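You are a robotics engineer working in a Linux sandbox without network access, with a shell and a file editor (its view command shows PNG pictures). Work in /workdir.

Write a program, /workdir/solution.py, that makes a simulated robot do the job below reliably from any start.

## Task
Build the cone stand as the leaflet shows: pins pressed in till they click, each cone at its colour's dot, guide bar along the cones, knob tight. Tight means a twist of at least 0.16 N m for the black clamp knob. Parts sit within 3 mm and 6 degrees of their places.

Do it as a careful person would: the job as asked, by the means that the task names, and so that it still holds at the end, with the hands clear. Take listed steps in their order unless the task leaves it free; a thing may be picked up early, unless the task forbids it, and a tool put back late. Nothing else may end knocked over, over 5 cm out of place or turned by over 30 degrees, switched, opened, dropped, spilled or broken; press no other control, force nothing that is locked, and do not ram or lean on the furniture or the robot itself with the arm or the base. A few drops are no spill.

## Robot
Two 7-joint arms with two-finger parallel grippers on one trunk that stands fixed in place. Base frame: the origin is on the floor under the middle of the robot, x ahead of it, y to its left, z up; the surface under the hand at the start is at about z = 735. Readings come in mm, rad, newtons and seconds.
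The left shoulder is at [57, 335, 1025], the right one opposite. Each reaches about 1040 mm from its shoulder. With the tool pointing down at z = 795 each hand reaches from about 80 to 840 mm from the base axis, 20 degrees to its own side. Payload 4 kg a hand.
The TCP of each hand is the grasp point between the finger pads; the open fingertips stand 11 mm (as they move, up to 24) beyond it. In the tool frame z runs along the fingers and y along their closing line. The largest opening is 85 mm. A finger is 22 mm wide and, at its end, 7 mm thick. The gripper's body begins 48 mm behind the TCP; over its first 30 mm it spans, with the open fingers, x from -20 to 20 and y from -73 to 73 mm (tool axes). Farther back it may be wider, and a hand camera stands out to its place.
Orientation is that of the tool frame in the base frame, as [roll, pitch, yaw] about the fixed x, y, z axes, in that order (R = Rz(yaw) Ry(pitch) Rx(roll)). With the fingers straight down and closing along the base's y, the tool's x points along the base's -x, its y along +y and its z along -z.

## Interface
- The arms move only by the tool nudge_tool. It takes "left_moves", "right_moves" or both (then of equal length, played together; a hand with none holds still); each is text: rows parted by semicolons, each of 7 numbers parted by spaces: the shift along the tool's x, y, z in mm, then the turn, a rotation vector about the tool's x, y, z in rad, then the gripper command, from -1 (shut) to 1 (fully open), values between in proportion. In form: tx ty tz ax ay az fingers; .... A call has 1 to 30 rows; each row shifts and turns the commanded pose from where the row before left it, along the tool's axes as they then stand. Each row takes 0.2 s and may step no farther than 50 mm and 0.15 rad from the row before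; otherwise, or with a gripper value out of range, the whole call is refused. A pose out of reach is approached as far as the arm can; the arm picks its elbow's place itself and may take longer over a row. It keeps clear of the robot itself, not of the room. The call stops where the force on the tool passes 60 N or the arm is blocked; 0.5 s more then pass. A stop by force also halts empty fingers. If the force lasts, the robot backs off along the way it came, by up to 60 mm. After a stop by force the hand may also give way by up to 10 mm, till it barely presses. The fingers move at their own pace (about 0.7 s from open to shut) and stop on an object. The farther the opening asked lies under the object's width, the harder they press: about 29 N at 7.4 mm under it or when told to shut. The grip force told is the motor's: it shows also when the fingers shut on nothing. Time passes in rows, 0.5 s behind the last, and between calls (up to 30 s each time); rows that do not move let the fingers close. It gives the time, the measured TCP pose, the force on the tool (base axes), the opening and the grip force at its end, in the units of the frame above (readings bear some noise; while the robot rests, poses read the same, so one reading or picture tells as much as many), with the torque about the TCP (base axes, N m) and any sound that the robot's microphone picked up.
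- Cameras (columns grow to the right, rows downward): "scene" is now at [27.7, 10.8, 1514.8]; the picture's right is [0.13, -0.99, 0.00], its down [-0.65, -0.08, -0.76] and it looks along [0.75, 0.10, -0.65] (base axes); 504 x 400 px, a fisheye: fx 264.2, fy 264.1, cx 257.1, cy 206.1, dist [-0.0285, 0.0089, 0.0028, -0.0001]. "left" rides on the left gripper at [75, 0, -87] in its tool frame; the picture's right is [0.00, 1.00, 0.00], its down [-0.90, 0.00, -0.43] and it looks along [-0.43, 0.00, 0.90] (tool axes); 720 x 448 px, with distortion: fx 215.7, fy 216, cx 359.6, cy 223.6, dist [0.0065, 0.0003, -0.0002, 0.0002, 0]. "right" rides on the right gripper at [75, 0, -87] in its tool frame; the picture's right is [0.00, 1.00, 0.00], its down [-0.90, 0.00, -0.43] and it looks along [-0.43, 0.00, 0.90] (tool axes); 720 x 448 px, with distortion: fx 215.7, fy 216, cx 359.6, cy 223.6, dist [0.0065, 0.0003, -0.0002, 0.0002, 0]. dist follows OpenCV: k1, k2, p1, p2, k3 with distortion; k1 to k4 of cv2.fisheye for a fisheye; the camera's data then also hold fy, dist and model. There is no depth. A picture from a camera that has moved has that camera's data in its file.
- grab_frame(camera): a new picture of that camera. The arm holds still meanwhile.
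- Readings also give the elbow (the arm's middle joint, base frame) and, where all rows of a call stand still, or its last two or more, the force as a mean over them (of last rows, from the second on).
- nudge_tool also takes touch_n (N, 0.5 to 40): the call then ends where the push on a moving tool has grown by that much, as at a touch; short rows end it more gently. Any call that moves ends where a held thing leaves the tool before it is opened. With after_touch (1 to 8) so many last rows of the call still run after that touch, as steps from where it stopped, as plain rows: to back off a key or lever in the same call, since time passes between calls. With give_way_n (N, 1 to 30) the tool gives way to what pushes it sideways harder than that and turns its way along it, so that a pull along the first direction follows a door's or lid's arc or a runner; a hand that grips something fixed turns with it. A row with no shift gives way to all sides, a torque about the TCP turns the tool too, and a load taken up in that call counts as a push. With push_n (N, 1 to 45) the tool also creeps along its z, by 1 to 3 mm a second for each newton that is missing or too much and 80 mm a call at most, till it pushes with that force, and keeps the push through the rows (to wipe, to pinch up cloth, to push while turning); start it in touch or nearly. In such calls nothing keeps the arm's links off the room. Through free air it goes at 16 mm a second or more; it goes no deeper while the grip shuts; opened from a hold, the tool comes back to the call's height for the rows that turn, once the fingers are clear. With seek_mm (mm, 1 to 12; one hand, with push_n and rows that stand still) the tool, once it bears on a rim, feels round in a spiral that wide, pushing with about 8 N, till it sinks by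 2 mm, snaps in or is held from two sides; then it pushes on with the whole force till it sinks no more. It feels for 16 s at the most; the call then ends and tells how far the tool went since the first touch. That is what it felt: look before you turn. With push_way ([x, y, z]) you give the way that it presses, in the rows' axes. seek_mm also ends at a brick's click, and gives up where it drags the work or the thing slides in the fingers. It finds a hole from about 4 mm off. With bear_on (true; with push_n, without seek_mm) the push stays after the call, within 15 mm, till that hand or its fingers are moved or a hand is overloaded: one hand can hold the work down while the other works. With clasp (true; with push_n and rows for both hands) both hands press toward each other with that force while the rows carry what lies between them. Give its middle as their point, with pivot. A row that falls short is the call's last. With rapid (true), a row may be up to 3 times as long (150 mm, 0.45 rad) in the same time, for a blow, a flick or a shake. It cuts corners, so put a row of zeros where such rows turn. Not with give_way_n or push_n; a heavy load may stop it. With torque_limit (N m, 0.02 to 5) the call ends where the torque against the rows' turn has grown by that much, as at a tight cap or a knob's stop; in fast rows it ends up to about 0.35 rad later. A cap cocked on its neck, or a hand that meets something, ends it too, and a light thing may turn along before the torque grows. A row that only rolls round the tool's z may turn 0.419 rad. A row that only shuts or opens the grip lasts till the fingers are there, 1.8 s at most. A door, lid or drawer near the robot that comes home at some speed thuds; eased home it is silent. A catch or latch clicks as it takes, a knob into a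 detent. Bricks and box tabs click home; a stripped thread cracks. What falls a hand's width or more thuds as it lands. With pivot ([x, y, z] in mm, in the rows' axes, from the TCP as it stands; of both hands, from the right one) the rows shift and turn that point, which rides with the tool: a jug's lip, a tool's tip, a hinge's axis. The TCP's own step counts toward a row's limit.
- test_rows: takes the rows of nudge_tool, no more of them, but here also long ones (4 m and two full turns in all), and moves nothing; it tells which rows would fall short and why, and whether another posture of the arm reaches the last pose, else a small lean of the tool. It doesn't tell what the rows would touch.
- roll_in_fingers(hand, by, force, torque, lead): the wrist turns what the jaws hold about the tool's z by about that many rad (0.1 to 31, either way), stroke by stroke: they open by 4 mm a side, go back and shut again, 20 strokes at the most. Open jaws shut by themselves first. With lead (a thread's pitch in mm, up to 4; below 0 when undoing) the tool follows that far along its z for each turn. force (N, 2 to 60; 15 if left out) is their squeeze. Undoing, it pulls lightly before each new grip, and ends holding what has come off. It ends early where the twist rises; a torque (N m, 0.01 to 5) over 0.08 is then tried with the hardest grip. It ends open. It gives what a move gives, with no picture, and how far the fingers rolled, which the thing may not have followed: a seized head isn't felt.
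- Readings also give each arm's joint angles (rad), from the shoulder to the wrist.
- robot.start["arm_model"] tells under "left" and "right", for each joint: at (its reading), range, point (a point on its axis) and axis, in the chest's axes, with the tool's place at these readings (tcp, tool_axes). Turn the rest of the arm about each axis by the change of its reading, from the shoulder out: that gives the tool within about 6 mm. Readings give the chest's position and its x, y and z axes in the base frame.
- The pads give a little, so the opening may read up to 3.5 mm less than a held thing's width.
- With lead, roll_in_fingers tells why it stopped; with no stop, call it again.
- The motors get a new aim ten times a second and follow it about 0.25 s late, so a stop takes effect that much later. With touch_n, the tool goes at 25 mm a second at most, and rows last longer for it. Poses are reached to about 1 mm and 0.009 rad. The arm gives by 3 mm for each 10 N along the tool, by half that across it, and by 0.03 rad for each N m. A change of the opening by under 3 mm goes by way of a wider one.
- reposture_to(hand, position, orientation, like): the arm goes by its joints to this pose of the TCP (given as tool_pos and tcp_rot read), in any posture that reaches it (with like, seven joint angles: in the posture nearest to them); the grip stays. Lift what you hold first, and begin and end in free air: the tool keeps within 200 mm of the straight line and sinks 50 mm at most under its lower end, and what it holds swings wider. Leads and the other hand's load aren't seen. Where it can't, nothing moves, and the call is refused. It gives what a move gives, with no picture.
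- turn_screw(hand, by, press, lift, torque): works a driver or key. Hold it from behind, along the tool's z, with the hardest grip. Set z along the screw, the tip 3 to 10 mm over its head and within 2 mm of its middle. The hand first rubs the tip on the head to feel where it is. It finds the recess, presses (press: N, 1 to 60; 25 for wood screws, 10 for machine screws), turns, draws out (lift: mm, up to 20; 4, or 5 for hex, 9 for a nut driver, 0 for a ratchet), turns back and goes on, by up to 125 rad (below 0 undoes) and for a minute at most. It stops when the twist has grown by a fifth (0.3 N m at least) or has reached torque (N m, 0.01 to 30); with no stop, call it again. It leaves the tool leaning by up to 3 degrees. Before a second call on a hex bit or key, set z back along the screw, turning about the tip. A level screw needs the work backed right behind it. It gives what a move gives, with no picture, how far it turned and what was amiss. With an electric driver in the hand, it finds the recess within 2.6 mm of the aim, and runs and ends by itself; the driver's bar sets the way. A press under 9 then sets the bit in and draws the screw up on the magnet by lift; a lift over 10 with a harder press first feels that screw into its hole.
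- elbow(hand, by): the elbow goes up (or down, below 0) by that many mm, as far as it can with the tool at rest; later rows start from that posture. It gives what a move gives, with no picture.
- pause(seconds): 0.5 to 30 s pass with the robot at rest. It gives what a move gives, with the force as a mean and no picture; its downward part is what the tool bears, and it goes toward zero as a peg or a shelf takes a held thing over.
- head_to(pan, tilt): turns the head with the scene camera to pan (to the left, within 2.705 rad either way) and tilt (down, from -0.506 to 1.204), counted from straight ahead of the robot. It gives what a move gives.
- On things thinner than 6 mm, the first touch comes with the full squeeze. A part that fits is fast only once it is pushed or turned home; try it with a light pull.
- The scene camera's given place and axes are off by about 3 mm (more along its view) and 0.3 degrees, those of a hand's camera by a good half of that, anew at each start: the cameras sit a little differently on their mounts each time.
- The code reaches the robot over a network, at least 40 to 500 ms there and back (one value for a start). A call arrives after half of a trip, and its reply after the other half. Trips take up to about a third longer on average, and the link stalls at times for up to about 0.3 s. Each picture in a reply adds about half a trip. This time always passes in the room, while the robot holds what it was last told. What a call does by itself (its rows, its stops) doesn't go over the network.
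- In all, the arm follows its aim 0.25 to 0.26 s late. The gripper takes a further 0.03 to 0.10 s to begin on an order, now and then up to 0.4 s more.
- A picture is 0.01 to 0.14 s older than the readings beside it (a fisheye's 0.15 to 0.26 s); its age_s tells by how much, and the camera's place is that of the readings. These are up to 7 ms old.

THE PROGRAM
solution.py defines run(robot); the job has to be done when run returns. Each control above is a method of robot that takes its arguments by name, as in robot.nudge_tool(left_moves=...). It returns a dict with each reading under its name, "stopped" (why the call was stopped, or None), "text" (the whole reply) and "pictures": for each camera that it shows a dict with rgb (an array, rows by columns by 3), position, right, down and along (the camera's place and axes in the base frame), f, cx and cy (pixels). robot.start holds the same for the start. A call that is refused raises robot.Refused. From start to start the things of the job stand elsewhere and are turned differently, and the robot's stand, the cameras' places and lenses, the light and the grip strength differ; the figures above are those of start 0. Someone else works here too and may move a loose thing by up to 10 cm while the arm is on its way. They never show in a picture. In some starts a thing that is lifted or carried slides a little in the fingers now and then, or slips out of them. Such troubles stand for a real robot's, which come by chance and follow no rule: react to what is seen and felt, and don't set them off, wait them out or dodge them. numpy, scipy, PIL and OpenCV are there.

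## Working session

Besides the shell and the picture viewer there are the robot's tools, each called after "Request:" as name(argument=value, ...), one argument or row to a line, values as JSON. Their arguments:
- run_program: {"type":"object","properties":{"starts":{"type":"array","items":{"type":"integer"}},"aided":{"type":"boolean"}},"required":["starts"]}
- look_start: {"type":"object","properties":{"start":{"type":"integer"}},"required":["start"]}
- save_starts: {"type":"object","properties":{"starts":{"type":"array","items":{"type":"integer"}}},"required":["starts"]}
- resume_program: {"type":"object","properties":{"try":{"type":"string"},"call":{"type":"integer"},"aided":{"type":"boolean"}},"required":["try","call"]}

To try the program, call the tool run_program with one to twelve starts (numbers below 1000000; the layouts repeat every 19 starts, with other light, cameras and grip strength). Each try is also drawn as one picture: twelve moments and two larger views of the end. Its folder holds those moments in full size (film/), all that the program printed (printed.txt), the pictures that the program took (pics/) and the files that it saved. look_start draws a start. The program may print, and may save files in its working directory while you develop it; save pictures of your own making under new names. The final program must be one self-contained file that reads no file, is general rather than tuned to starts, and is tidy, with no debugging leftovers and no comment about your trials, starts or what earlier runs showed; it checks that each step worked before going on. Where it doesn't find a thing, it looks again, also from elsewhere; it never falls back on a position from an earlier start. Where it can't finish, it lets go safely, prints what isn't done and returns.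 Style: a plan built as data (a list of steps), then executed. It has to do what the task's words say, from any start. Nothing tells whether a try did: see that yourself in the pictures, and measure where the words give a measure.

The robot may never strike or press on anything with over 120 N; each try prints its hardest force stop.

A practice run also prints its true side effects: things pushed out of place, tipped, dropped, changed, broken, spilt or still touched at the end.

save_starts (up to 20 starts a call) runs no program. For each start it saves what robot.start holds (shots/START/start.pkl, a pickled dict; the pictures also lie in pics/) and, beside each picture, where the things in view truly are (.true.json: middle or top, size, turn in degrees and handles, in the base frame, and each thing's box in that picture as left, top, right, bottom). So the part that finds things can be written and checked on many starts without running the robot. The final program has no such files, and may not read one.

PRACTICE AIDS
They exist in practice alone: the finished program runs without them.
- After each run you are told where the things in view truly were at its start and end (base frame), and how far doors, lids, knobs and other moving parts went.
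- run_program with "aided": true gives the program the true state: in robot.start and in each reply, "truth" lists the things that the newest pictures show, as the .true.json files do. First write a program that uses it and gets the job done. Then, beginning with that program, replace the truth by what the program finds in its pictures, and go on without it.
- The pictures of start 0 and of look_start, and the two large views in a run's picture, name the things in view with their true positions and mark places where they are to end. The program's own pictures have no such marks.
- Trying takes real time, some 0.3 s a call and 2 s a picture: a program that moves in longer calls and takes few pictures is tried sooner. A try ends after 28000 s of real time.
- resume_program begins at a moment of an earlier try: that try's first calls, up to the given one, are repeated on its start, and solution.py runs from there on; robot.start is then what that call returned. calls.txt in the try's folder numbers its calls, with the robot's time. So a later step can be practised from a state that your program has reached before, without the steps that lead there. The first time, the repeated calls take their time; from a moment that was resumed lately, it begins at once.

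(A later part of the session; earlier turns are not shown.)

```bash
cd /workdir; cat src/d_scene.py; cat src/b_parts.py
```

```text
# ---------------------------------------------------------------- the scene

CONTENTS = (["base", "mat", "leaflet", "rack", "holder", "lower mast", "upper mast", "bar"]
            + 4 * ["pin"] + [colour + " cone" for colour in HUES]
            + 4 * ["pad"] + 4 * ["insert"] + ["knob"])
CERTAIN, SEEN, GONE = 0.55, 0.4, 0.2    # grades of the match between an outline and the pictures
TABLE_AREA = (120, -850), (1100, 850)
SIDE_ROOM = 178.0        # the hands go no farther past the mat's right end, where a wall is near
TRUNK_FRONT = 115.0


class Scene:
    """What stands where on the table."""

    def __init__(self):
        self.things = [Thing(name) for name in CONTENTS]
        self.base, self.mat, self.leaflet, self.rack, self.holder = self.things[:5]

    def named(self, name):
        return [thing for thing in self.things if thing.name == name]

    def others(self, *these):
        """The things of known place that stand up from the table, but for these."""
        return [thing for thing in self.things if thing.known and thing not in (self.mat, *these)]

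    def off_mat(self, points):
        """How far points lie outside the mat's edge; below zero inside it."""
        q = apply(inv(self.mat.pose), points)
        return np.maximum(abs(q[..., 0]) - MAT_LENGTH / 2, abs(q[..., 1]) - MAT_WIDTH / 2)

    def floor(self, points):
        """The height of the table at these points, or of the mat, base, rack or holder on it."""
        height = TABLE_Z + MAT_HEIGHT * (self.off_mat(points) < 0)
        for slab in (self.base, self.rack, self.holder):
            if slab.known:
                over = slab.shape.distance(apply(inv(slab.pose), points) * (1, 1, 0) + Z) < 0
                height = np.where(over, slab.pose[2, 3] + slab.shape.height, height)
        return height

    def gap(self, points, ignored=()):
        """The least distance from the points to any thing, up to 40. Flat, fixed things count as floor."""
        low, high, gaps = points.min(axis=0) - 40, points.max(axis=0) + 40, [40.0]
        for thing in self.others(*ignored):
            span = apply(thing.pose, thing.shape.points)
            least, most = span.min(axis=0), span.max(axis=0)
            if np.all(most > low) and np.all(least < high):
                flat = thing.name in ("base", "rack", "holder", "pad", "bar") and not thing.loose
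                near = points[np.all((points > least - 40) & (points < most + (40, 40, 1 if flat else 40)), axis=1)]
                gaps.append(thing.distance(near).min(initial=40))
        return min(gaps)

    def overlaps(self, thing, pose):
        core = apply(pose, thing.shape.middle + 0.6 * (thing.shape.points - thing.shape.middle))
        return thing.loose and self.gap(core, [thing]) < -1

    def covering(self, thing, pose):
        """The loose things that keep a part from being lifted from that pose, or lowered to it."""
        swept = np.vstack([apply(pose, thing.shape.points) + Z * rise for rise in (8, 16, 30)])
        room = -4 if pose is thing.pose else 1
        return [other for other in self.others(thing) if other.loose and other.distance(swept).min() < room]

    def bounds(self):
        """The least x and y that a hand may reach."""
        side = self.mat.pose[1, 3] - MAT_LENGTH / 2 - SIDE_ROOM if self.mat.known else -np.inf
        return np.array([TRUNK_FRONT, side])

    def in_bounds(self, points):
        return bool(np.all(points[:, :2] > self.bounds()))

    def free_spots(self, thing, count):
        """Places on the mat with room to put a thing down, roomy and central ones first."""
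        spots = apply(self.mat.pose, list(product(range(-380, 381, 20), range(-130, 131, 20), [MAT_HEIGHT])))
        room = np.min([other.distance(spots + 8 * Z) for other in self.others(thing)], axis=0)
        worth = np.minimum(room - thing.shape.radius, 45) - 0.05 * abs(spots[:, 1] - self.mat.pose[1, 3] / 2)
        chosen = []
        for spot in spots[np.argsort(-worth)]:
            if len(chosen) < count and all(norm(spot - other) > 130 for other in chosen):
                chosen.append(spot)
        return chosen

    def vacant(self, points, z, thing):
        """Which places at that height are open for the middle of a thing."""
        points = points * (1, 1, 0) + Z * z
        free = points[..., 0] > TRUNK_FRONT
        if self.mat.known:
            free &= self.off_mat(points) < 300
        if self.leaflet.known:
            q = apply(inv(self.leaflet.pose), points)
            free &= (abs(q[..., 0]) > 210) | (q[..., 1] < -8)
        for other in self.others(thing, self.leaflet):
            if tilt(other.pose) < 30 * DEG or other.name == thing.name:
                free &= other.distance(points) > 3
        return free

    def proposals(self, thing, search):
        """Poses in which the search takes the thing to be possible."""
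        kind, mat_top = thing.kind, TABLE_Z + MAT_HEIGHT
        if thing is self.mat:
            poses = [pose for pose in resting(kind, 0, TABLE_Z) if abs(pose[0, 0]) < 0.25]
            return search.by_outline(kind.shape, poses, 3, True)
        if thing is self.leaflet:
            poses = [shift(z=TABLE_Z + 4) @ turn(Z * angle * DEG) @ turn(X * -LEAFLET_LEAN)
                     for angle in range(-116, -63, 2)]
            behind_mat = search.grid[..., 0] > self.mat.pose[0, 3] + MAT_WIDTH / 2 + 10
            return search.by_outline(kind.shape, poses, 16, behind_mat)
        if kind.tone in HUES:
            vacant = self.vacant(search.grid, mat_top + 26, thing)
            return [shift(*point[:2]) @ pose
                    for degrees, height in ((0, 65), (10, 65), (94, 35))
                    for point in search.by_colour(kind.tone, TABLE_Z + height, 2, vacant)
                    for pose in resting(kind, degrees, self.floor(point), (30 if degrees > 45 else 90) * DEG)]
        lies = [(mat_top, degrees) for degrees in kind.rests]
        if thing.loose and thing.pose is not None:
            lies += [(mat_top + 20, degrees) for degrees in kind.rests]
            lies += [(mat_top + 4, degrees) for degrees in (56, 75, 105, 124) if kind.shape.slender]
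        found, others = [], self.others(thing)
        for floor, degrees in lies:
            vacant = self.vacant(search.grid, floor + 6, thing)
            poses = search.by_outline(kind.shape, resting(kind, degrees, floor), 40, vacant)
            poses.sort(key=lambda pose: -tone_factor(kind, pose, best_views(search.views, kind.shape, pose), others))
            found += poses[:12]
        return found + [pose @ turn(Z * np.pi) for pose in found if kind.sides == 1]

    def settled(self, thing, pose):
        """The nearest pose in which the thing rests on the floor, or leans on the edge of a step."""
        shape, middle = thing.shape, apply(pose, thing.shape.middle)
        excess = min((tilt(pose) - degrees * DEG for degrees in thing.kind.rests), key=abs)
        on_slab = self.floor(middle) > TABLE_Z + MAT_HEIGHT
        if abs(excess) < 4 * DEG or on_slab or np.ptp(self.floor(apply(pose, shape.points))) == 0:
            pose = about(middle, turn(unit(np.cross(pose[:3, 2], Z)) * excess)) @ pose
        points = apply(pose, shape.points)
        return shift(z=(self.floor(points) - points[:, 2]).max()) @ pose

    def sunk(self, thing, pose):
        """How deep a thing's middle part or its lowest point would be in the floor."""
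        middle, points = apply(pose, thing.shape.middle), apply(pose, thing.shape.points)
        return max(self.floor(middle) - thing.shape.distance(thing.shape.middle) - middle[2],
                   self.floor(points).min() - points[:, 2].min(), 0)

    def oddity(self, thing, pose):
        """What is taken off the score of a part that doesn't rest flat: less for a rod that leans on something."""
        axis = apply(pose, line(0 * Z, thing.shape.height * Z)[:, :3])
        leans = thing.shape.slender and any(abs(other.distance(axis).min() - thing.kind.width / 2) < 3
                                            for other in self.others(thing))
        return max(0.05 if leans else 0.12, 0.05 * self.sunk(thing, pose))

    def score(self, thing, pose, views):
        """How well the views bear out a thing in that pose, with what stands in it."""
        shape, others = thing.shape, self.others(thing)
        slabs = [self.mat, self.base, self.rack, self.holder, *self.named("bar")]
        rivals = [slab for slab in slabs if slab.known and shape.slender and tilt(pose) > 10 * DEG]
        scores = [match(KINDS[name].shape, pose @ place, views, others, rivals)
                  * tone_factor(KINDS[name], pose @ place, views, others)
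                  for name, place in [(thing.name, np.eye(4))] + STOCK.get(thing.name, [])]
        echo = sum(max(match(shape, shift(*way) @ pose, views, others), 0) for way in shape.past_ends(pose))
        share = max((view.outline(shape, pose, others)[2] for view in views), default=0)
        return ((scores[0] + np.mean(scores)) / 2 - 0.3 * echo) * (min(share / 0.6, 1) if thing.loose else 1)

    def judge(self, thing, pose, views):
        """The pose fitted to the views, and its score. A part that rests on the floor is likelier."""
        shape, others = thing.shape, self.others(thing)
        views = best_views(views, shape, pose)
        pose = fit(shape, pose, views, SLIDING, others, (12, 8, 5) if shape.radius > 50 else (6, 4))
        results = []
        if thing.loose:
            pose = fit(shape, pose, views, FREE, others)
            results.append((pose, self.score(thing, pose, views) - self.oddity(thing, pose)))
            pose = self.settled(thing, pose)
        pose = fit(shape, pose, views, SLIDING, others, (3, 1.5, 1))
        return max(results + [(pose, self.score(thing, pose, views))], key=itemgetter(1))

    def polished(self, thing, result, views):
        """A loose thing's pose and score, after trying whether it is tilted otherwise than it seemed."""
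        shape, others, pose = thing.shape, self.others(thing), result[0]
        views = best_views(views, shape, pose)
        if len(views) < 2:
            return result
        tilts = [turn(size * turn(Z * way * DEG)[:3, 0]) for size in (0.2, 0.5, 1) for way in range(0, 360, 60)]
        flipped = pose @ about(shape.middle, turn(X * np.pi))
        starts = [about(apply(start, Z * thing.kind.hold), change) @ start
                  for start in ([pose] if result[1] > CERTAIN else [pose, flipped]) for change in tilts]
        if abs(pose[2, 2]) < 0.7:
            starts += [flipped @ shift(z=z) for z in (-12, -5, 0, 5, 12)]
        results = [self.judge(thing, fit(shape, start, views, SHIFTING, others, (4, 2)), views) for start in starts]
        results = [result] + [other for other in results if not self.overlaps(thing, other[0])]
        return max(results, key=lambda other: other[1] + 0.5 * closeness(shape, other[0], views, others))

    def note(self, thing, pose, views, socketed=False):
        """Record where a thing is, and with it what it carries."""
        if thing is self.base:
            for part in self.things:
                if part.seat is not None:
                    part.pose = pose @ inv(thing.pose) @ part.pose
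        thing.pose, thing.views = pose, best_views(views, thing.shape, pose)
        thing.known, thing.socketed = True, socketed
        for name, place in STOCK.get(thing.name, []):
            part = min(self.named(name), key=attrgetter("socketed"))
            part.sockets.append(pose @ place)
            self.note(part, pose @ place, views, socketed=True)

    def in_socket(self, thing, socket, views, least):
        """Whether a part is to be seen in that socket."""
        views, others = best_views(views, thing.shape, socket), self.others(thing)
        pose = fit(thing.shape, socket, views, SOCKETED, others, (3, 2, 1))
        taken = any(other.name == thing.name and apart(other.pose, socket)[0] < 10 for other in others)
        if taken or self.score(thing, pose, views) < least:
            return False
        self.note(thing, pose, views, socketed=True)
        return True

    def candidates(self, thing, search):
        """The likely poses of a thing with their scores: the best first, and one for each place."""
        poses = self.proposals(thing, search) + [thing.pose] * (thing.pose is not None)
        results, chosen = [self.judge(thing, pose, search.views) for pose in poses], []
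        for pose, score in sorted(results, key=itemgetter(1), reverse=True):
            new = all(norm(apply(pose - other, thing.shape.middle)) > 25 for other, _ in chosen)
            if new and score > GONE and not self.overlaps(thing, pose):
                chosen.append((pose, score))
        return chosen

    def find(self, thing, search, least=SEEN):
        """Look for a thing in the search's views; says whether it was found."""
        if any(self.in_socket(thing, socket, search.views, SEEN - 0.05) for socket in thing.sockets):
            return True
        results = self.candidates(thing, search)
        if thing.loose:
            results = [self.polished(thing, result, search.views) for result in results[:2]]
        pose, score = max(results, key=itemgetter(1), default=(None, 0))
        if score >= least:
            self.note(thing, pose, search.views)
        return score >= least

    def missing_in(self, view, thing):
        """Whether the view plainly shows the thing's place, and the thing not in it."""
        others = self.others(thing)
        return (norm(view.eye - thing.middle) < 330 and view.outline(thing.shape, thing.pose, others)[2] > 0.7
                and match(thing.shape, thing.pose, [view], others) < GONE)

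    def confirm(self, thing, view):
        """Refine a loose thing's pose with a new view; says whether the thing is there."""
        thing.known = False
        if thing.socketed:
            return self.in_socket(thing, thing.pose, [view], GONE)
        (both, _), (alone, score) = (self.polished(thing, self.judge(thing, thing.pose, views), views)
                                     for views in ([view] + thing.views, [view]))
        margin = 0.08 + 0.2 * min(angle_between(both[:3, 2], alone[:3, 2]), 1)    # one view may mirror a tilt
        ends = [view.project(apply(pose, [0 * Z, thing.shape.height * Z])) for pose in (both, alone)]
        seen = max(score + 0.08, match(thing.shape, both, [view], self.others())) > SEEN    # even in a glare
        same = seen and norm(ends[0] - ends[1], axis=1).max() < 4
        if same or self.score(thing, both, [view]) > max(score - margin, SEEN - 0.08):
            self.note(thing, both, [view] + thing.views)
        elif score > SEEN:
            self.note(thing, alone, [view])
        return thing.known

    def mast_top(self):
        """The uppermost part that stands in the middle of the base."""
        parts = [part for part in self.things if part.seat is not None and part.seat[0, 3] == 0]
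        return max(parts, key=lambda part: part.seat[2, 3], default=None)

    def confirm_base(self, view):
        """Refine the poses of the base and of its mast, which has play; says whether the base is there."""
        base, others = self.base, self.others(self.base)
        if view.outline(base.shape, base.pose, others)[2] > 0.15 and norm(view.eye - base.middle) < 420:
            pose = fit(base.shape, base.pose, [view], freedom([X, Y], [0.01 * Z]), others)
            if match(base.shape, pose, [view], others) < CERTAIN:
                base.known = False
                return False
            self.note(base, pose, [view])
            top = self.mast_top()
            if top:
                top.pose = fit(top.shape, top.pose, [view], SWAYING, self.others(top), pivot=-Z * top.seat[2, 3])
        return True

    def target(self, seat):
        """The pose in the room of a seat on the base or on its mast."""
        goal, top = self.base.pose @ seat, self.mast_top()
        if top is None or seat[0, 3] != 0:
            return goal
        return shift(*apply(top.pose - self.base.pose @ top.seat, Z * top.shape.height)[:2]) @ goal

    def confirm_seated(self, thing, seat, views):
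        """Fit a part that has been let go at its seat; says whether it sits there."""
        thing.seat = None
        goal, others = self.target(seat), self.others(thing)
        there = fit(thing.shape, goal, views, SOCKETED, others, (3, 2, 1))
        elsewhere = max((fit(thing.shape, pose, views, FREE, others) for pose in (goal, thing.pose)),
                        key=lambda pose: match(thing.shape, pose, views, others))
        score, rival = (match(thing.shape, pose, views, others) for pose in (there, elsewhere))
        likeliest = score > rival - 0.12 or thing.kind.threaded
        if likeliest and score > GONE + 0.05 and alike(there, goal, 3.5, 6 * DEG):
            thing.pose, thing.known, thing.seat = there, True, seat
        else:
            thing.pose, thing.known = elsewhere, rival > SEEN
        return thing.seat is not None

    def bar_error(self, bar, view):
        """By what angle the bar is turned from its place, and how far its middle is off."""
        goal, others = self.base.pose @ bar.seat, self.others(bar)
        poses = [fit(bar.shape, goal @ turn(Z * angle * DEG), [view], SLIDING, others) for angle in range(-12, 13, 3)]
        bar.pose = max(poses, key=lambda pose: match(bar.shape, pose, [view], others))
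        if match(bar.shape, bar.pose, [view], others) < SEEN:
            raise Trouble("the bar is not to be seen on the mast")
        return heading(inv(goal) @ bar.pose), apart(goal, bar.pose)[0]

    def dot_places(self, views):
        """For each colour, where along the base its dot is."""
        tints = np.zeros((len(PIN_PLACES), 3))
        for (index, x), view in product(enumerate(PIN_PLACES), views):
            dot, plain = (view.project(apply(self.base.pose, ring(3, 20, x, y)[:, :3]))
                          for y in (DOT_OFFSET, DOT_OFFSET + 15))
            if view.shows(dot).all() and view.shows(plain).all():
                tint = np.log((sample(view.rgb, dot) + 9.0) / (sample(view.rgb, plain) + 9.0)).mean(axis=0)
                tints[index] += tint - tint.mean()
        hues = np.arctan2(np.sqrt(3) * (tints[:, 1] - tints[:, 2]), 3 * tints[:, 0])
        order = max(permutations(HUES), key=lambda names: np.cos(hues - [HUES[n][0] * DEG for n in names]).sum())
        return dict(zip(order, PIN_PLACES))


# ---------------------------------------------------------------- the kit

TABLE_Z = 735.0
MAT_LENGTH, MAT_WIDTH, MAT_HEIGHT = 880.0, 380.0, 6.0
PIN_PLACES = (-135, -55, 55, 135)
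DOT_OFFSET = -38
STOCK = {"rack": [("pin", shift(x, 0, 8)) for x in (-69, -23, 23, 69)],
         "holder": [("lower mast", shift(-27, 0, 9)), ("upper mast", shift(27, 0, 9))]}
LEAFLET_LEAN = 30 * DEG
HUES = {"red": (0, 14), "yellow": (45, 14), "green": (115, 45), "blue": (228, 35)}


@dataclass(eq=False)
class Kind:
    """What is known of a part beforehand. Its origin is the middle of its foot."""
    shape: Shape
    sides: int = 0         # turns about its axis that look alike; 0 if it is round
    tone: str = ""         # "dark", "light", a colour, or "metal", which is grey when it lies
    rests: tuple = (0,)    # tilts, in degrees, in which it can lie on a table
    width: float = 0.0     # between the fingers
    hold: float = 0.0      # height on its axis at which it is gripped
    depth: float = 0.0     # how far the fingertips reach past that point
    entry: float = 0.0     # how far it slides onto or into the part that carries it
    caught: float = 0.0    # with no more than this to go, it is surely on or in that part
    catch: float = 1.3     # from how far aside it still finds its way there
    threaded: bool = False

    def spins(self):
        return np.linspace(0, 2 * np.pi, self.sides or 24, endpoint=False)

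    def spun_like(self, pose, model):
        """Of the poses that look like the given one, that which is nearest to the model."""
        angle = heading(inv(pose) @ model)
        return pose @ turn(Z * (angle - wrapped(angle, 2 * np.pi / self.sides) if self.sides else angle))


def leaflet_lines():
    rows = [line((-202, -1, z), (202, -1, z)) for z in (7, 94.5, 182)]
    return rows + [line((x, -1, 7), (x, -1, 262)) for x in (-202, -68, 68, 202)]


CONE = Shape([Round(23, 23, 0, 5), Round(27.5, 21, 5, 87.5), Round(12.7, 11.3, 87.5, 96)],
             [ring(18.5, 0)])
KINDS = {
    "mat": Kind(Shape([Block(MAT_LENGTH, MAT_WIDTH, 0, MAT_HEIGHT)], shaded=True), sides=2),
    "leaflet": Kind(Shape([Block(420, 2, 0, 297)], leaflet_lines()), sides=1),
    "base": Kind(Shape([Block(350, 96, 0, 20)],
                       [rectangle(10.5, 10.5, 20)] + [ring(4.2, 20, x) for x in PIN_PLACES]
                       + [ring(7, 20, x, DOT_OFFSET) for x in PIN_PLACES], shaded=True), sides=1),
    "rack": Kind(Shape([Block(184, 44, 0, 20)], shaded=True), sides=2),
    "holder": Kind(Shape([Block(104, 60, 0, 22)], shaded=True), sides=1),
    "pin": Kind(Shape([Round(4, 4, 0, 14), Round(6, 6, 14, 68), Round(6, 3.8, 68, 74)], soft=[0, 14, 68]),
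                tone="metal", rests=(0, 90), width=12, hold=54, depth=12, entry=14, caught=10.5),
    "pin by its ends": Kind(Shape([Block(12, 74, 0, 12)]), sides=2, width=71, hold=6, depth=4),
    "pad": Kind(Shape([Round(27.7, 27.7, 0, 12)], [ring(7.1, 12), ring(7.1, 0)]),
                tone="dark", width=56, hold=8, depth=6, entry=60, caught=30, catch=3),
    "insert": Kind(Shape([Round(17.5, 16.4, 0, 25), Round(16.4, 13.1, 25, 34)],
                         [ring(6.3, 34), ring(6.3, 0)], soft=[25]),
                   tone="light", rests=(0, 90, 180), width=35, hold=15, depth=12, entry=48, caught=24, catch=3),
    "lower mast": Kind(Shape([Block(10, 10, 0, 13), Block(18, 18, 13, 108)], [rectangle(10.5, 10.5, 108)]),
                       sides=4, tone="dark", rests=(0, 90), width=18, hold=88, depth=12, entry=13, caught=6),
    "upper mast": Kind(Shape([Block(10, 10, 0, 13), Block(14, 14, 13, 88), Block(10, 10, 88, 98.5),
                              Round(3, 3, 98.5, 111), Round(3, 1.8, 111, 112)], soft=[111]),
                       sides=4, tone="metal", rests=(0, 90), width=14, hold=72, depth=12, entry=13, caught=6),
    "bar": Kind(Shape([Block(300, 20, 0, 12)],
                      [rectangle(10.5, 10.5, 12)] + [ring(4.5, 12, x) for x in PIN_PLACES], shaded=True),
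                sides=2, width=20, hold=8, depth=6, entry=24, caught=6),
    "knob": Kind(Shape([Round(8.3, 8.3, 0, 7.5), Round(15.2, 15.2, 7.5, 16.5), Round(15.2, 13.7, 16.5, 18)],
                       soft=[7.5, 16.5, 18]),
                 tone="dark", rests=(0, 45, 90, 180), width=30.5, hold=12, depth=9, entry=6, caught=2,
                 threaded=True),
    **{colour + " cone": Kind(CONE, tone=colour, rests=(0, 94), width=49, hold=55, depth=9,
                              entry=48, caught=20, catch=3)
       for colour in HUES},
}


@dataclass(eq=False)
class Thing:
    """One object in the room, and where it is believed to be."""
    name: str
    pose: np.ndarray = None
    known: bool = False                          # if not, the pose is where it was last
    sockets: list = field(default_factory=list)  # poses in which a hole or a pin may keep it upright
    socketed: bool = False                       # it is in one of them
    seat: np.ndarray = None                      # its pose on the base, once it is built in
    views: list = field(default_factory=list)    # pictures of it since it last moved
    sought: list = field(default_factory=list)   # spots where it was looked for in vain since then

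    @property
    def kind(self):
        return KINDS[self.name]

    @property
    def shape(self):
        return self.kind.shape

    @property
    def middle(self):
        return apply(self.pose, self.shape.middle)

    @property
    def loose(self):
        return self.kind.width > 0 and self.seat is None

    def distance(self, points):
        return self.shape.distance(apply(inv(self.pose), points))


# ---------------------------------------------------------------- the gripper

FULL_OPENING = 85.0
CAMERA_PLACE = np.array([75.0, 0.0, -87.0])
CAMERA_MOUNT = shift(*CAMERA_PLACE) @ turn(Z * 90 * DEG) @ turn(X * -25.5 * DEG)


def fingertip(opening):
    """How far the fingertips stand beyond the TCP."""
    return 11 + 0.935 * (np.sqrt(57.1 ** 2 - (opening / 2 - 4.9) ** 2) - 43)


def gripper_prisms(opening):
    """Fingers, links and palm in the tool frame, each as (x from, x to, corners in y and z)."""
    y, z = opening / 2, fingertip(opening)
    finger = [(y, z), (y + 7, z), (y + 17, z - 27), (y + 17, z - 38), (y, z - 38)]
    links = [(y + 1, z - 38), (y + 16, z - 37), (y + 31, z - 48), (68, -88), (6, -80)]
    prisms = [(-half, half, np.array(outline) * (side, 1))
              for half, outline in ((11, finger), (19, links)) for side in (-1, 1)]
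    return prisms + [(-37, 37, np.array([(-32, -62), (32, -62), (43, -88), (-43, -88)]))]


@lru_cache(maxsize=None)
def gripper_points(opening):
    """Points on the outside of the hand, with its camera and wrist, in the tool frame."""
    camera = (50, 100, np.array([(-63, -78), (63, -78), (63, -125), (-63, -125)]))
    points = [ring(48, z)[::3, :3] for z in range(-100, -380, -30)]
    for x0, x1, outline in gripper_prisms(opening) + [camera]:
        pitch = 5.5 if x1 < 15 else 11
        for a, b in zip(outline, np.roll(outline, 1, axis=0)):
            points.append([(x, *yz) for x in np.linspace(x0, x1, int((x1 - x0) / pitch) + 1)
                           for yz in np.linspace(a, b, int(norm(b - a) / pitch) + 1, endpoint=False)])
    return np.vstack(points)
```

```bash
cd /workdir; cat src/g_fitter.py
```

```text
# ---------------------------------------------------------------- the work

PECKS = sorted(product(range(-3, 4), range(-1, 2)), key=norm)[:15]    # along and across the fingers
SHORT_TOUR = ((-40, 370, 0), (100, 380, 0), (90, 110, 0), (-40, 130, 0))    # from the mat's middle, and a yaw
LONG_TOUR = ((-40, 130, 90), (90, 110, 90), (100, 380, 90), (130, 500, 0), (-10, 500, 0), (-40, 370, 90))
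THREE_SIDES = np.array([0, 90, 180]) * DEG
PRESS = 22.0          # on a pin, to make it click
KNOB_TWIST = 0.23     # N m; the task's 0.16 with room for the wrist sensor's noise
ATTEMPTS = 8


class Fitter:
    """Carries out the steps of the plan. A step that goes wrong raises Trouble."""

    def __init__(self, robot):
        self.robot = robot
        self.arms = [Arm(robot, side) for side in ("right", "left")]
        self.scene = Scene()
        self.planner = Planner(self.scene, self.arms)
        self.dots = {}

    # ---- moving

    def carrier(self):
        return next((arm for arm in self.arms if arm.held), None)

    def move(self, arm, goal):
        """Take a hand to a pose by a free route; if there is none, it rises straight up first."""
        if alike(arm.aim, goal, 0.6, 0.3 * DEG):
            return
        try:
            stops = self.planner.route(arm, goal)
        except Trouble:
            above = arm.within_reach(shift(z=lacking(arm, arm.aim, 1.5 * CRUISE)) @ arm.aim)
            arm.slide((above - arm.aim)[:3, 3], touch=STUCK)
            stops = self.planner.route(arm, goal)
        for stop in stops:
            arm.jump(stop)

    def park(self, arm):
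        self.move(arm, self.planner.vantage(arm, self.planner.berth(arm), 300, np.pi))

    def travel(self, arm, goal):
        """Bring one hand to a pose, with the other out of its way."""
        for other in self.arms:
            if other is not arm:
                self.park(other)
        arm.errand = goal
        self.move(arm, goal)

    def descend(self, grasp, farther=0.0):
        """Go from the hover down to the grasp, or till a touch; gives how far the hand stayed above it."""
        arm, way = grasp.arm, (grasp.pose - grasp.hover)[:3, 3]
        self.travel(arm, grasp.hover)
        arm.retreat = grasp.hover
        arm.slide((grasp.pose - arm.aim)[:3, 3] + farther * unit(way))
        return (arm.pose - grasp.pose)[2, 3]

    def lower(self, grasp, peck):
        """Lower the held part from its hover, a little aside; gives how high over its seat it stayed."""
        arm, across = grasp.arm, unit(grasp.pose[:3, 1] * (1, 1, 0))
        aside = arm.held.kind.catch * (peck[0] * np.cross(Z, across) + peck[1] * across)
        arm.back_off()
        arm.retreat = grasp.hover
        x, y, z = (grasp.pose - arm.aim)[:3, 3]
        if not arm.slide(aside + (x, y, 0), Z * (z - 12 - arm.doubt)):
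            raise Trouble(f"the {arm.held.name} met nothing")
        return ((arm.pose - grasp.pose) @ arm.grip)[2, 3]

    def feel_in(self, grasp):
        """Lower the held part to its seat. If it meets a rim, lift it and try beside that spot."""
        arm, kind, heights = grasp.arm, grasp.arm.held.kind, {}

        def inside(height):
            rim = min(max(heights.values()), kind.entry + arm.doubt + 3)
            return height + arm.doubt < kind.caught or rim - height > kind.entry - kind.caught

        def enters(peck):
            height = self.lower(grasp, peck)
            heights.setdefault(peck, height)
            return arm.thread_took() if kind.threaded else inside(height)

        if arm.doubt >= MOST_DOUBT:
            raise Trouble(f"the {arm.held.name} lies badly in the fingers")
        self.travel(arm, grasp.hover)
        for peck in PECKS:
            if enters(peck) or inside(min(heights.values())) and enters(min(heights, key=heights.get)):
                return
        raise Trouble(f"the {arm.held.name} didn't go in")

    # ---- looking

    def look(self, arm):
        """Take a picture, and notice loose things that are no longer where they were."""
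        view, scene = arm.look(), self.scene
        for thing in scene.others(*(hand.held for hand in self.arms)):
            if thing.loose and not thing.socketed and scene.missing_in(view, thing):
                thing.known = False
                scene.find(thing, Search([view], thing.middle - 150, thing.middle + 150), CERTAIN)
        return view

    def lookers(self):
        """The arms that may go looking: a part is not carried aside for the other hand's sake."""
        return [self.carrier()] if self.carrier() else self.arms

    def looker(self, spot):
        return min(self.lookers(), key=lambda arm: norm(arm.shoulder - spot))

    def view_from(self, arm, spot, height, yaw=0.0):
        self.travel(arm, self.planner.vantage(arm, spot, height, yaw))
        if not arm.held:
            arm.spread(FULL_OPENING)
        return arm.look()

    def tour(self, arm, stops):
        """Views of one half of the mat and what lies around it."""
        return [self.view_from(arm, self.scene.mat.pose[:2, 3] + (x, arm.sign * y), 265, arm.sign * yaw * DEG)
                for x, y, yaw in stops]

    def find_base(self):
        """Find the base and the mat from high up."""
        views = [View(self.robot.start["pictures"][arm.side], arm.camera, FULL_OPENING) for arm in self.arms]
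        for x in (430, 330, 520):
            views += [self.view_from(self.arms[0], (x, y), 310) for y in (80, -150)]
            search = Search(views, *TABLE_AREA, 3)
            if self.scene.find(self.scene.base, search, CERTAIN) and self.scene.find(self.scene.mat, search):
                return
        raise Trouble("the base on its mat is not to be seen")

    def survey(self):
        """Calibrate the hand cameras on the base, read its dots and find the parts."""
        scene, base, views = self.scene, self.scene.base, []
        for arm in self.arms:
            own = self.tour(arm, SHORT_TOUR)
            own += [self.view_from(arm, base.middle + arm.sign * 20 * Y, 170, yaw) for yaw in arm.sign * THREE_SIDES]
            pose, score = scene.judge(base, base.pose, own[-1:])
            if score < CERTAIN:
                self.find_base()
                raise Trouble("the base has moved")
            scene.note(base, calibrate(arm.camera, base.shape, pose, own[2:], ()), own)
            views += own
        self.dots = scene.dot_places(views)
        search = Search(views, *TABLE_AREA, 3)
        for thing in scene.things:
            found = thing.known or scene.find(thing, search, CERTAIN if thing.loose else SEEN)
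            if not found and thing.name in STOCK:
                self.locate(thing)
        for thing in scene.things:
            if thing.loose and not thing.known:
                self.locate(thing)

    def locate(self, thing):
        """Look for a thing around its last place, then all over the table; says whether it was found."""
        views = []
        if thing.pose is not None:
            centre, reach = thing.middle, 200 + thing.shape.radius
            views += [self.view_from(self.looker(centre), centre[:2] + offset, 220)
                      for offset in ((-50, -70), (50, 0), (-50, 70))]
            if self.close_in(thing, Search(views, centre - reach, centre + reach), (SEEN + CERTAIN) / 2):
                return True
        views += [view for arm in self.lookers() for view in self.tour(arm, LONG_TOUR)]
        return self.close_in(thing, Search(views, *TABLE_AREA), SEEN)

    def close_in(self, thing, search, least):
        """Find a thing in a search's views, or else by a close look at its likeliest places."""
        if self.scene.find(thing, search, CERTAIN if thing.loose else least):
            return True
        spots = [apply(pose, thing.shape.middle) for pose, _ in self.scene.candidates(thing, search) if thing.loose]
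        for spot in sorted(spots, key=lambda spot: sum(norm(spot - other) < 30 for other in thing.sought))[:3]:
            if self.examine(thing, spot, max(least - 0.01 * len(thing.sought), (GONE + SEEN) / 2)):
                return True
            thing.sought.append(spot)
        return False

    def examine(self, thing, spot, least=SEEN):
        """Look for a thing at a spot, slantwise from three sides; says whether it is there."""
        arm, height, views = self.looker(spot), spot[2] - TABLE_Z + 48 + min(thing.shape.radius, 60), []
        for yaw in arm.sign * THREE_SIDES:
            with suppress(Trouble):
                views.append(self.view_from(arm, spot - 35 * turn(Z * yaw)[:3, 0], height, yaw))
        return bool(views) and self.scene.find(thing, Search(views, spot - 110, spot + 110), least)

    def sight(self, thing):
        """Says whether a loose thing's pose is known, or could be found. The knob's tilt needs a close look."""
        if (thing.known or self.locate(thing)) and thing.name == "knob":
            thing.known = self.examine(thing, thing.middle)
        return thing.known

    def inspect(self, arm, thing):
        """Look at a loose thing from close by; gives how far from the expected pose it is."""
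        middle, axis, view = thing.middle, thing.pose[:3, 2], self.look(arm)
        if not thing.known or not self.scene.confirm(thing, view):
            raise Trouble(f"the {thing.name} is not where it was")
        return max(norm(thing.middle - middle), 15 * norm(thing.pose[:3, 2] - axis))

    def check_base(self, view):
        if not self.scene.confirm_base(view):
            raise Trouble("the base is not where it was")

    def check_seated(self, arm, thing, seat):
        """See that a part sits in its place, from other sides too if the first look leaves doubt."""
        views = [arm.look()]
        for yaw in (0, arm.sign * np.pi / 2, None):
            self.check_base(views[-1])
            if self.scene.confirm_seated(thing, seat, views):
                return
            if yaw is not None:
                views.append(self.view_from(arm, thing.middle, thing.middle[2] - TABLE_Z + 110, yaw))
        raise Trouble(f"the {thing.name} doesn't sit in its place")

    # ---- handling

    def pick(self, thing, goal):
        """Take a thing up; gives where to put it for a new grip, or None if it can go to the goal."""
        moved = np.inf
        for _ in range(4):
            move = self.planner.first_move(thing, goal)
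            grasp = move.grasp
            if grasp is None:
                thing.known = False
                raise Trouble(f"the {thing.name} can't be gripped as it seems to lie")
            grasp.arm.spread(grasp.opening)
            self.travel(grasp.arm, grasp.hover)
            if moved < 5:
                break
            moved = self.inspect(grasp.arm, thing)
        arm = grasp.arm
        if self.descend(grasp) > 3:
            raise Trouble(f"the fingers met something over the {thing.name}")
        if norm(arm.reading("force")) > TOUCH / 2:
            arm.slide(2 * Z)
        if self.inspect(arm, thing) > 5:
            raise Trouble(f"the {thing.name} has moved")
        arm.take(thing)
        arm.retreat = shift(z=(grasp.hover - arm.aim)[2, 3]) @ arm.aim
        arm.back_off()
        return move.stage

    def bring(self, arm, target, lift):
        """Hold the part over the place that target() gives, seeing how it lies in the fingers."""
        for look in range(5):
            grasp = self.planner.delivery(arm, target(), lift)
            if grasp is None:
                raise Trouble(f"the {arm.held.name} can't be put there as it is held")
            if look and alike(arm.aim, grasp.hover, 3, 3 * DEG):
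                break
            self.travel(arm, grasp.hover)
            view = self.look(arm)
            arm.check_grip(view)
            self.check_base(view)
        return grasp

    def put_down(self, arm, stage):
        thing = arm.held
        grasp = self.bring(arm, lambda: stage, 30)
        self.descend(grasp, farther=40)
        arm.release(grasp.opening)
        thing.pose = self.scene.settled(thing, thing.pose)
        self.rise_over(arm, thing)
        self.inspect(arm, thing)

    def rise_over(self, arm, thing):
        above = arm.within_reach(shift(z=approach(thing)) @ arm.aim)
        arm.back_off()
        if above[2, 3] > arm.aim[2, 3] + 5:
            self.move(arm, above)

    def pull_clear(self, pin):
        """Take a pin that has rolled against an edge by its two ends, and set it a little aside."""
        middle = pin.middle
        poses = [shift(*middle - 6 * Z) @ turn(Z * np.arctan2(-x, y)) for x, y in (pin.pose[:2, 2], -pin.pose[:2, 2])]
        pose = max(poses, key=lambda pose: self.scene.gap(apply(pose, [25 * X]), [pin]))
        pin.known = False
        grasp = self.planner.from_above(Thing("pin by its ends", pose), [pose @ shift(x) for x in (5, 6.5, 8)])
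        arm, aside = grasp.arm, 22 * pose[:3, 0]
        arm.spread(grasp.opening)
        if self.descend(grasp) > 3:
            raise Trouble("the fingers met something over the pin")
        arm.spread(pin.shape.height - 8)
        arm.slide(2 * Z, aside, -2 * Z)
        arm.spread(grasp.opening)
        arm.retreat = shift(*aside) @ grasp.hover
        arm.back_off()

    def fetch(self, name, goal):
        """Take up a part of that name with a grip that can put it at the goal."""
        scene = self.scene
        for _ in range(5):
            spare = [thing for thing in scene.named(name) if thing.loose and self.sight(thing)]
            if not spare:
                raise Trouble(f"no {name} is to be seen")
            choice = self.planner.next_to_move(spare, goal)
            if choice:
                stage = self.pick(*choice)
                if stage is None:
                    return
                self.put_down(self.carrier(), stage)
            elif name == "pin" and abs(spare[0].pose[2, 2]) < 0.15:
                self.pull_clear(spare[0])
            else:
                spare[0].known = False
                raise Trouble(f"no {name} can be reached")
        raise Trouble(f"no {name} could be gripped well")

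    # ---- the steps

    def install(self, name, place, height):
        """Put a part on the base: at that place along it or that colour's dot, its foot at that height."""
        scene, seat = self.scene, shift(self.dots.get(place, place), 0, height)
        if not scene.base.known and not self.locate(scene.base):
            raise Trouble("the base is not to be seen")
        if not self.carrier():
            self.fetch(name, scene.target(seat))
        arm = self.carrier()
        thing, arm.sounds = arm.held, ""
        thing.sockets.append(scene.target(seat))
        grasp = self.bring(arm, lambda: scene.target(seat), thing.kind.entry + HOVER)
        self.feel_in(grasp)
        if name == "pin":
            arm.slide(-30 * Z, step=2, touch=PRESS)
            arm.ease_off()
            if not arm.heard_click():
                raise Trouble("the pin didn't click")
        arm.release(grasp.opening)
        if name == "pin":
            thing.pose, thing.seat = scene.target(seat), seat
            arm.back_off()
        else:
            self.rise_over(arm, thing)
            self.check_seated(arm, thing, seat)

    def tighten(self, name, height):
        """Screw the knob down till it takes the twist."""
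        knob = self.scene.named(name)[0]
        if knob.loose:
            self.install(name, 0, height + knob.kind.entry)
        grasp = self.planner.from_above(knob, [knob.pose])
        arm = grasp.arm
        arm.spread(grasp.opening)
        if self.descend(grasp) > 4:
            raise Trouble("the fingers met something over the knob")
        tight = arm.screw(KNOB_TWIST)
        arm.back_off()
        self.check_seated(arm, knob, shift(z=height) if tight else knob.seat)
        if not tight:
            raise Trouble("the knob is not tight")

    def straighten(self, name):
        """Tightening turns the bar within the play of its joints: guide it back between the fingers."""
        bar = self.scene.named(name)[0]
        for _ in range(4):
            nominal = self.scene.base.pose @ bar.seat
            grasp = self.planner.from_above(bar, [nominal @ shift(x) for x in (-100, 100)])
            arm = grasp.arm
            view = self.view_from(arm, nominal[:3, 3], nominal[2, 3] - TABLE_Z + 80)
            self.check_base(view)
            twist, offset = self.scene.bar_error(bar, view)
            if abs(twist) < 1.5 * DEG and offset < 2:
                return
            arm.spread(70)
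            if self.descend(grasp) > 4:
                raise Trouble("the fingers met something over the bar")
            for opening in (50, 38, 29, bar.kind.width + 1.5, 50):
                arm.spread(opening)
            arm.back_off()
        raise Trouble("the bar doesn't stay along the cones")

    # ---- when something goes wrong

    def recover(self, let_go):
        """Bring the hands into free air, and lay down a part that is held badly or, with let_go, any."""
        for arm in self.arms:
            arm.barred.append(arm.errand)
            with suppress(Trouble):
                arm.back_off()
            if arm.held and (let_go or arm.doubt >= MOST_DOUBT):
                with suppress(Trouble, ValueError):
                    self.put_down(arm, self.planner.resting_place(arm))

    def attempt(self, step):
        """Do a step, again if it goes wrong; says whether it is done."""
        for attempt in range(1, ATTEMPTS + 1):
            try:
                step.action(self, *step.arguments)
                return True
            except (Trouble, ValueError) as trouble:
                print(f"{step.title}: {trouble}")
                self.recover(let_go=attempt % 2 == 0)
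        return False

    def withdraw(self):
        """Let go of what is still held, and bring the hands clear."""
        if self.carrier():
            with suppress(Trouble):
                self.carrier().set_down()
        for arm in self.arms:
            with suppress(Trouble):
                self.park(arm)


# ---------------------------------------------------------------- the plan


@dataclass
class Step:
    title: str
    action: callable
    arguments: tuple = ()


ENDS_FIRST = sorted(PIN_PLACES, key=lambda x: (x < 0, -abs(x)))
PLAN = [
    Step("find the base", Fitter.find_base),
    Step("find the parts", Fitter.survey),
    *[Step(f"{name} at {x:+} mm", Fitter.install, (name, x, height))
      for name, height in (("pin", 6), ("pad", 20), ("insert", 32)) for x in ENDS_FIRST],
    *[Step(f"{colour} cone at its dot", Fitter.install, (f"{colour} cone", colour, 32)) for colour in HUES],
    Step("black mast into the base", Fitter.install, ("lower mast", 0, 7)),
    Step("silver mast into the black one", Fitter.install, ("upper mast", 0, 102)),
    Step("guide bar onto the mast", Fitter.install, ("bar", 0, 190)),
    Step("knob onto the stud", Fitter.install, ("knob", 0, 208)),
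    Step("knob tight", Fitter.tighten, ("knob", 202)),
    Step("guide bar along the cones", Fitter.straighten, ("bar",)),
]


def run(robot):
    fitter = Fitter(robot)
    undone = list(dropwhile(fitter.attempt, PLAN))
    fitter.withdraw()
    print("Not done: " + "; ".join(step.title for step in undone) if undone else "The cone stand is built.")
```

```bash
cd /workdir; cat rp.py; cat tmp/c4.py; cat ed.py; cat runs/025_start236/printed.txt | tail -30; ls runs | tail -30
```

```text
# replay helper: load a run's looks with the state at that time
import pickle,glob,json,sys,time
exec(''.join(open(f).read() for f in sorted(glob.glob('/workdir/src/[a-z]_*.py'))))
np.set_printoptions(precision=1,suppress=True,linewidth=200)
class Run:
    def __init__(s,d):
        s.d=d=d if d.startswith('runs') else 'runs/'+d; s.recs=[]; f=open(d+'/rec.pkl','rb')
        while True:
            try: s.recs.append(pickle.load(f))
            except Exception: break
        s.looks={r['n']:r for r in s.recs if 'hand' in r}
        files=sorted(x for x in glob.glob(d+'/pics/*.png') if '/000_' not in x)
        s.files=dict(zip(sorted(s.looks),files)); s.cache={}
    def rgb(s,n): return cv2.imread(s.files[n])[...,::-1]
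    def view(s,n,err=None):
        r=s.looks[n]; i=('right','left').index(r['hand']); a=r['arms'][i]
        c=Camera.__new__(Camera); c.offset=a['offset']; c.error=s.recs[-1]['arms'][i]['error']
        if n not in s.cache: s.cache[n]=View(dict(r['cam'],rgb=s.rgb(n)),c,min(a['width'],85)); s.cache[n].n=n
        return s.cache[n]
    def state(s,n,step=False):
        r=s.looks[n] if not step else [x for x in s.recs if 'step' in x and x['n']==n][0]; sc=Scene()
        for t,(p,k,st,seat,vs) in zip(sc.things,r['things']): t.pose,t.known,t.socketed,t.seat=p,k,st,seat; t.vn=[v for v in vs if v in s.files]
        a=r['arms'][('right','left').index(r.get('hand','right'))]; held=None
        if a['held'] is not None and not step: held=sc.things[a['held']]; held.pose=s.view(n).tool@a['grip']
        return sc,held
def overlay(v,items,box=None,scale=4,pad=25):
    cols=[(0,255,0),(255,0,255),(0,255,255),(255,128,0)]
    P=[v.project(v.outline(sh,p)[0]) for sh,p in items]
    if box is None:
        A=np.vstack([v.project(apply(p,sh.points)) for sh,p in items]); box=(*np.maximum(A.min(0)-pad,0).astype(int),*np.minimum(A.max(0)+pad,(720,448)).astype(int))
    x0,y0,x1,y1=box; im=cv2.resize(v.rgb[y0:y1,x0:x1,::-1],None,fx=scale,fy=scale,interpolation=cv2.INTER_CUBIC)
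    for px,c in zip(P,cols):
        for p in px: cv2.circle(im,tuple(np.rint((p-(x0,y0)+.5)*scale-.5).astype(int).tolist()),1,c,-1)
    return im
def grid(ims,cols,out='tmp/o.png'):
    h=max(i.shape[0] for i in ims); w=max(i.shape[1] for i in ims); rows=-(-len(ims)//cols); G=np.zeros((rows*h,cols*w,3),np.uint8)
    for k,i in enumerate(ims): G[k//cols*h:k//cols*h+i.shape[0],k%cols*w:k%cols*w+i.shape[1]]=i
    cv2.imwrite(out,G)
def planner(R,sc):
    class Rb: pass
    r=Rb(); r.start={f'{h}_{k}':v for h in('left','right') for k,v in(('tool_pos',[400,200 if h=='left' else -200,1050]),('tcp_rot',[np.pi,0,np.pi]),('joint angles',[0]*7))}
    r.start['pictures']={h:json.load(open(f'{R.d}/pics/000_{h}.json')) for h in('left','right')}
    return Planner(sc,[Arm(r,h) for h in('right','left')])
def why(P,arm,goal):
    _s=Planner.slack
    def slack(p,arm,stops): r=_s(p,arm,stops); print('     ',round(r,1),[(s[:3,3].round().tolist(),arm.posture(s) is not None) for s in stops[1:-1]]); return r
    Planner.slack=slack; print('from',arm.aim[:3,3],arm.posture(arm.aim),'to',goal[:3,3],arm.posture(goal))
    try: P.route(arm,goal)
    except Trouble as e: print(e)
    Planner.slack=_s
def show(specs,cols=2,scale=1,box=None,pad=60):
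    ims=[]
    for d,n,name in specs:
        R=Run(d); n=min(R.looks,key=lambda k:abs(k-n)); v=R.view(n); sc,held=R.state(n)
        ts=[held] if held else [t for t in sc.named(name) if t.seat is None and not t.socketed and t.pose is not None]
        b=box
        if box=='c': c=v.project(ts[0].middle[None])[0].astype(int); c=np.clip(c,pad,(720-pad,448-pad)); b=(*(c-pad),*(c+pad))
        im=overlay(v,[(t.shape,t.pose) for t in ts],b or (0,0,720,448),scale); cv2.putText(im,f'{d[-2:]}:{n}',(3,14),0,.5,(0,0,255),1); ims.append(im)
    grid(ims,cols)
Arm.strayed=lambda a:False
exec(open('rp.py').read())
cv2.setNumThreads(1)
CASES=[(20,'pin',55),(20,'lower mast',123),(20,'upper mast',184),(22,'pin',52),(22,'lower mast',216),(24,'pin',58),(24,'lower mast',116),(26,'pin',57),(26,'pin',193),(26,'upper mast',400),(31,'pin',82),(31,'lower mast',225),(31,'upper mast',397),(35,'pin',55),(35,'lower mast',183),(38,'lower mast',93),(51,'upper mast',146),(51,'lower mast',99)]
def case(d,name,n):
    R=Run(f'018_start{d}'); ns=[k for k in sorted(R.looks) if k>=n][:3]; sc,_=R.state(n); t=[t for t in sc.named(name) if not t.known][-1]
    V=[R.view(k) for k in ns]; c=t.middle; r=200+t.shape.radius
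    return R,sc,t,V,Search(V,c-r,c+r)
if sys.argv[1:]:
  for d,name,n in CASES[int(sys.argv[1])::2]:
    t0=time.time(); R,sc,t,V,S=case(d,name,n); c=t.middle
    C=sc.candidates(t,S); ok=sc.find(t,S,SEEN)
    print(d,name,c.round(),'|',*[f"{apply(p,t.shape.middle).round()}t{tilt(p)/DEG:.0f}/{s:.2f}" for p,s in C[:3]],'=>',ok and f"{t.middle.round()}t{tilt(t.pose)/DEG:.0f}/{sc.score(t,t.pose,V):.2f}",round(time.time()-t0),flush=True)
def sub(f,a,b):
    import glob
    f=glob.glob(f'/workdir/src/{f}*')[0]; s=open(f).read(); assert a in s,(f,a); open(f,'w').write(s.replace(a,b))
def between(f,a,b,new):
    import glob
    f=glob.glob(f'/workdir/src/{f}*')[0]; s=open(f).read(); i=s.index(a); j=s.index(b,i+1) if b else len(s); open(f,'w').write(s[:i]+new+s[j:])
pin at +135 mm: the pin slipped out of the right hand
pad at -55 mm: the pad has moved
black mast into the base: the lower mast slipped out of the right hand
black mast into the base: no lower mast is to be seen
black mast into the base: no lower mast is to be seen
black mast into the base: the lower mast is not where it was
black mast into the base: the lower mast is not where it was
black mast into the base: the lower mast is not where it was
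black mast into the base: the lower mast is not where it was
black mast into the base: the lower mast is not where it was
Not done: black mast into the base; silver mast into the black one; guide bar onto the mast; knob onto the stud; knob tight; guide bar along the cones
020_start109
020_start111
020_start118
020_start27
021_start27
022_start27
023_start209
023_start212
023_start213
023_start216
023_start217
023_start224
023_start225
023_start227
024_start229
024_start230
024_start233
024_start234
024_start237
024_start238
024_start240
024_start242
025_start235
025_start236
025_start239
025_start241
025_start245
025_start247
025_start251
025_start263
```

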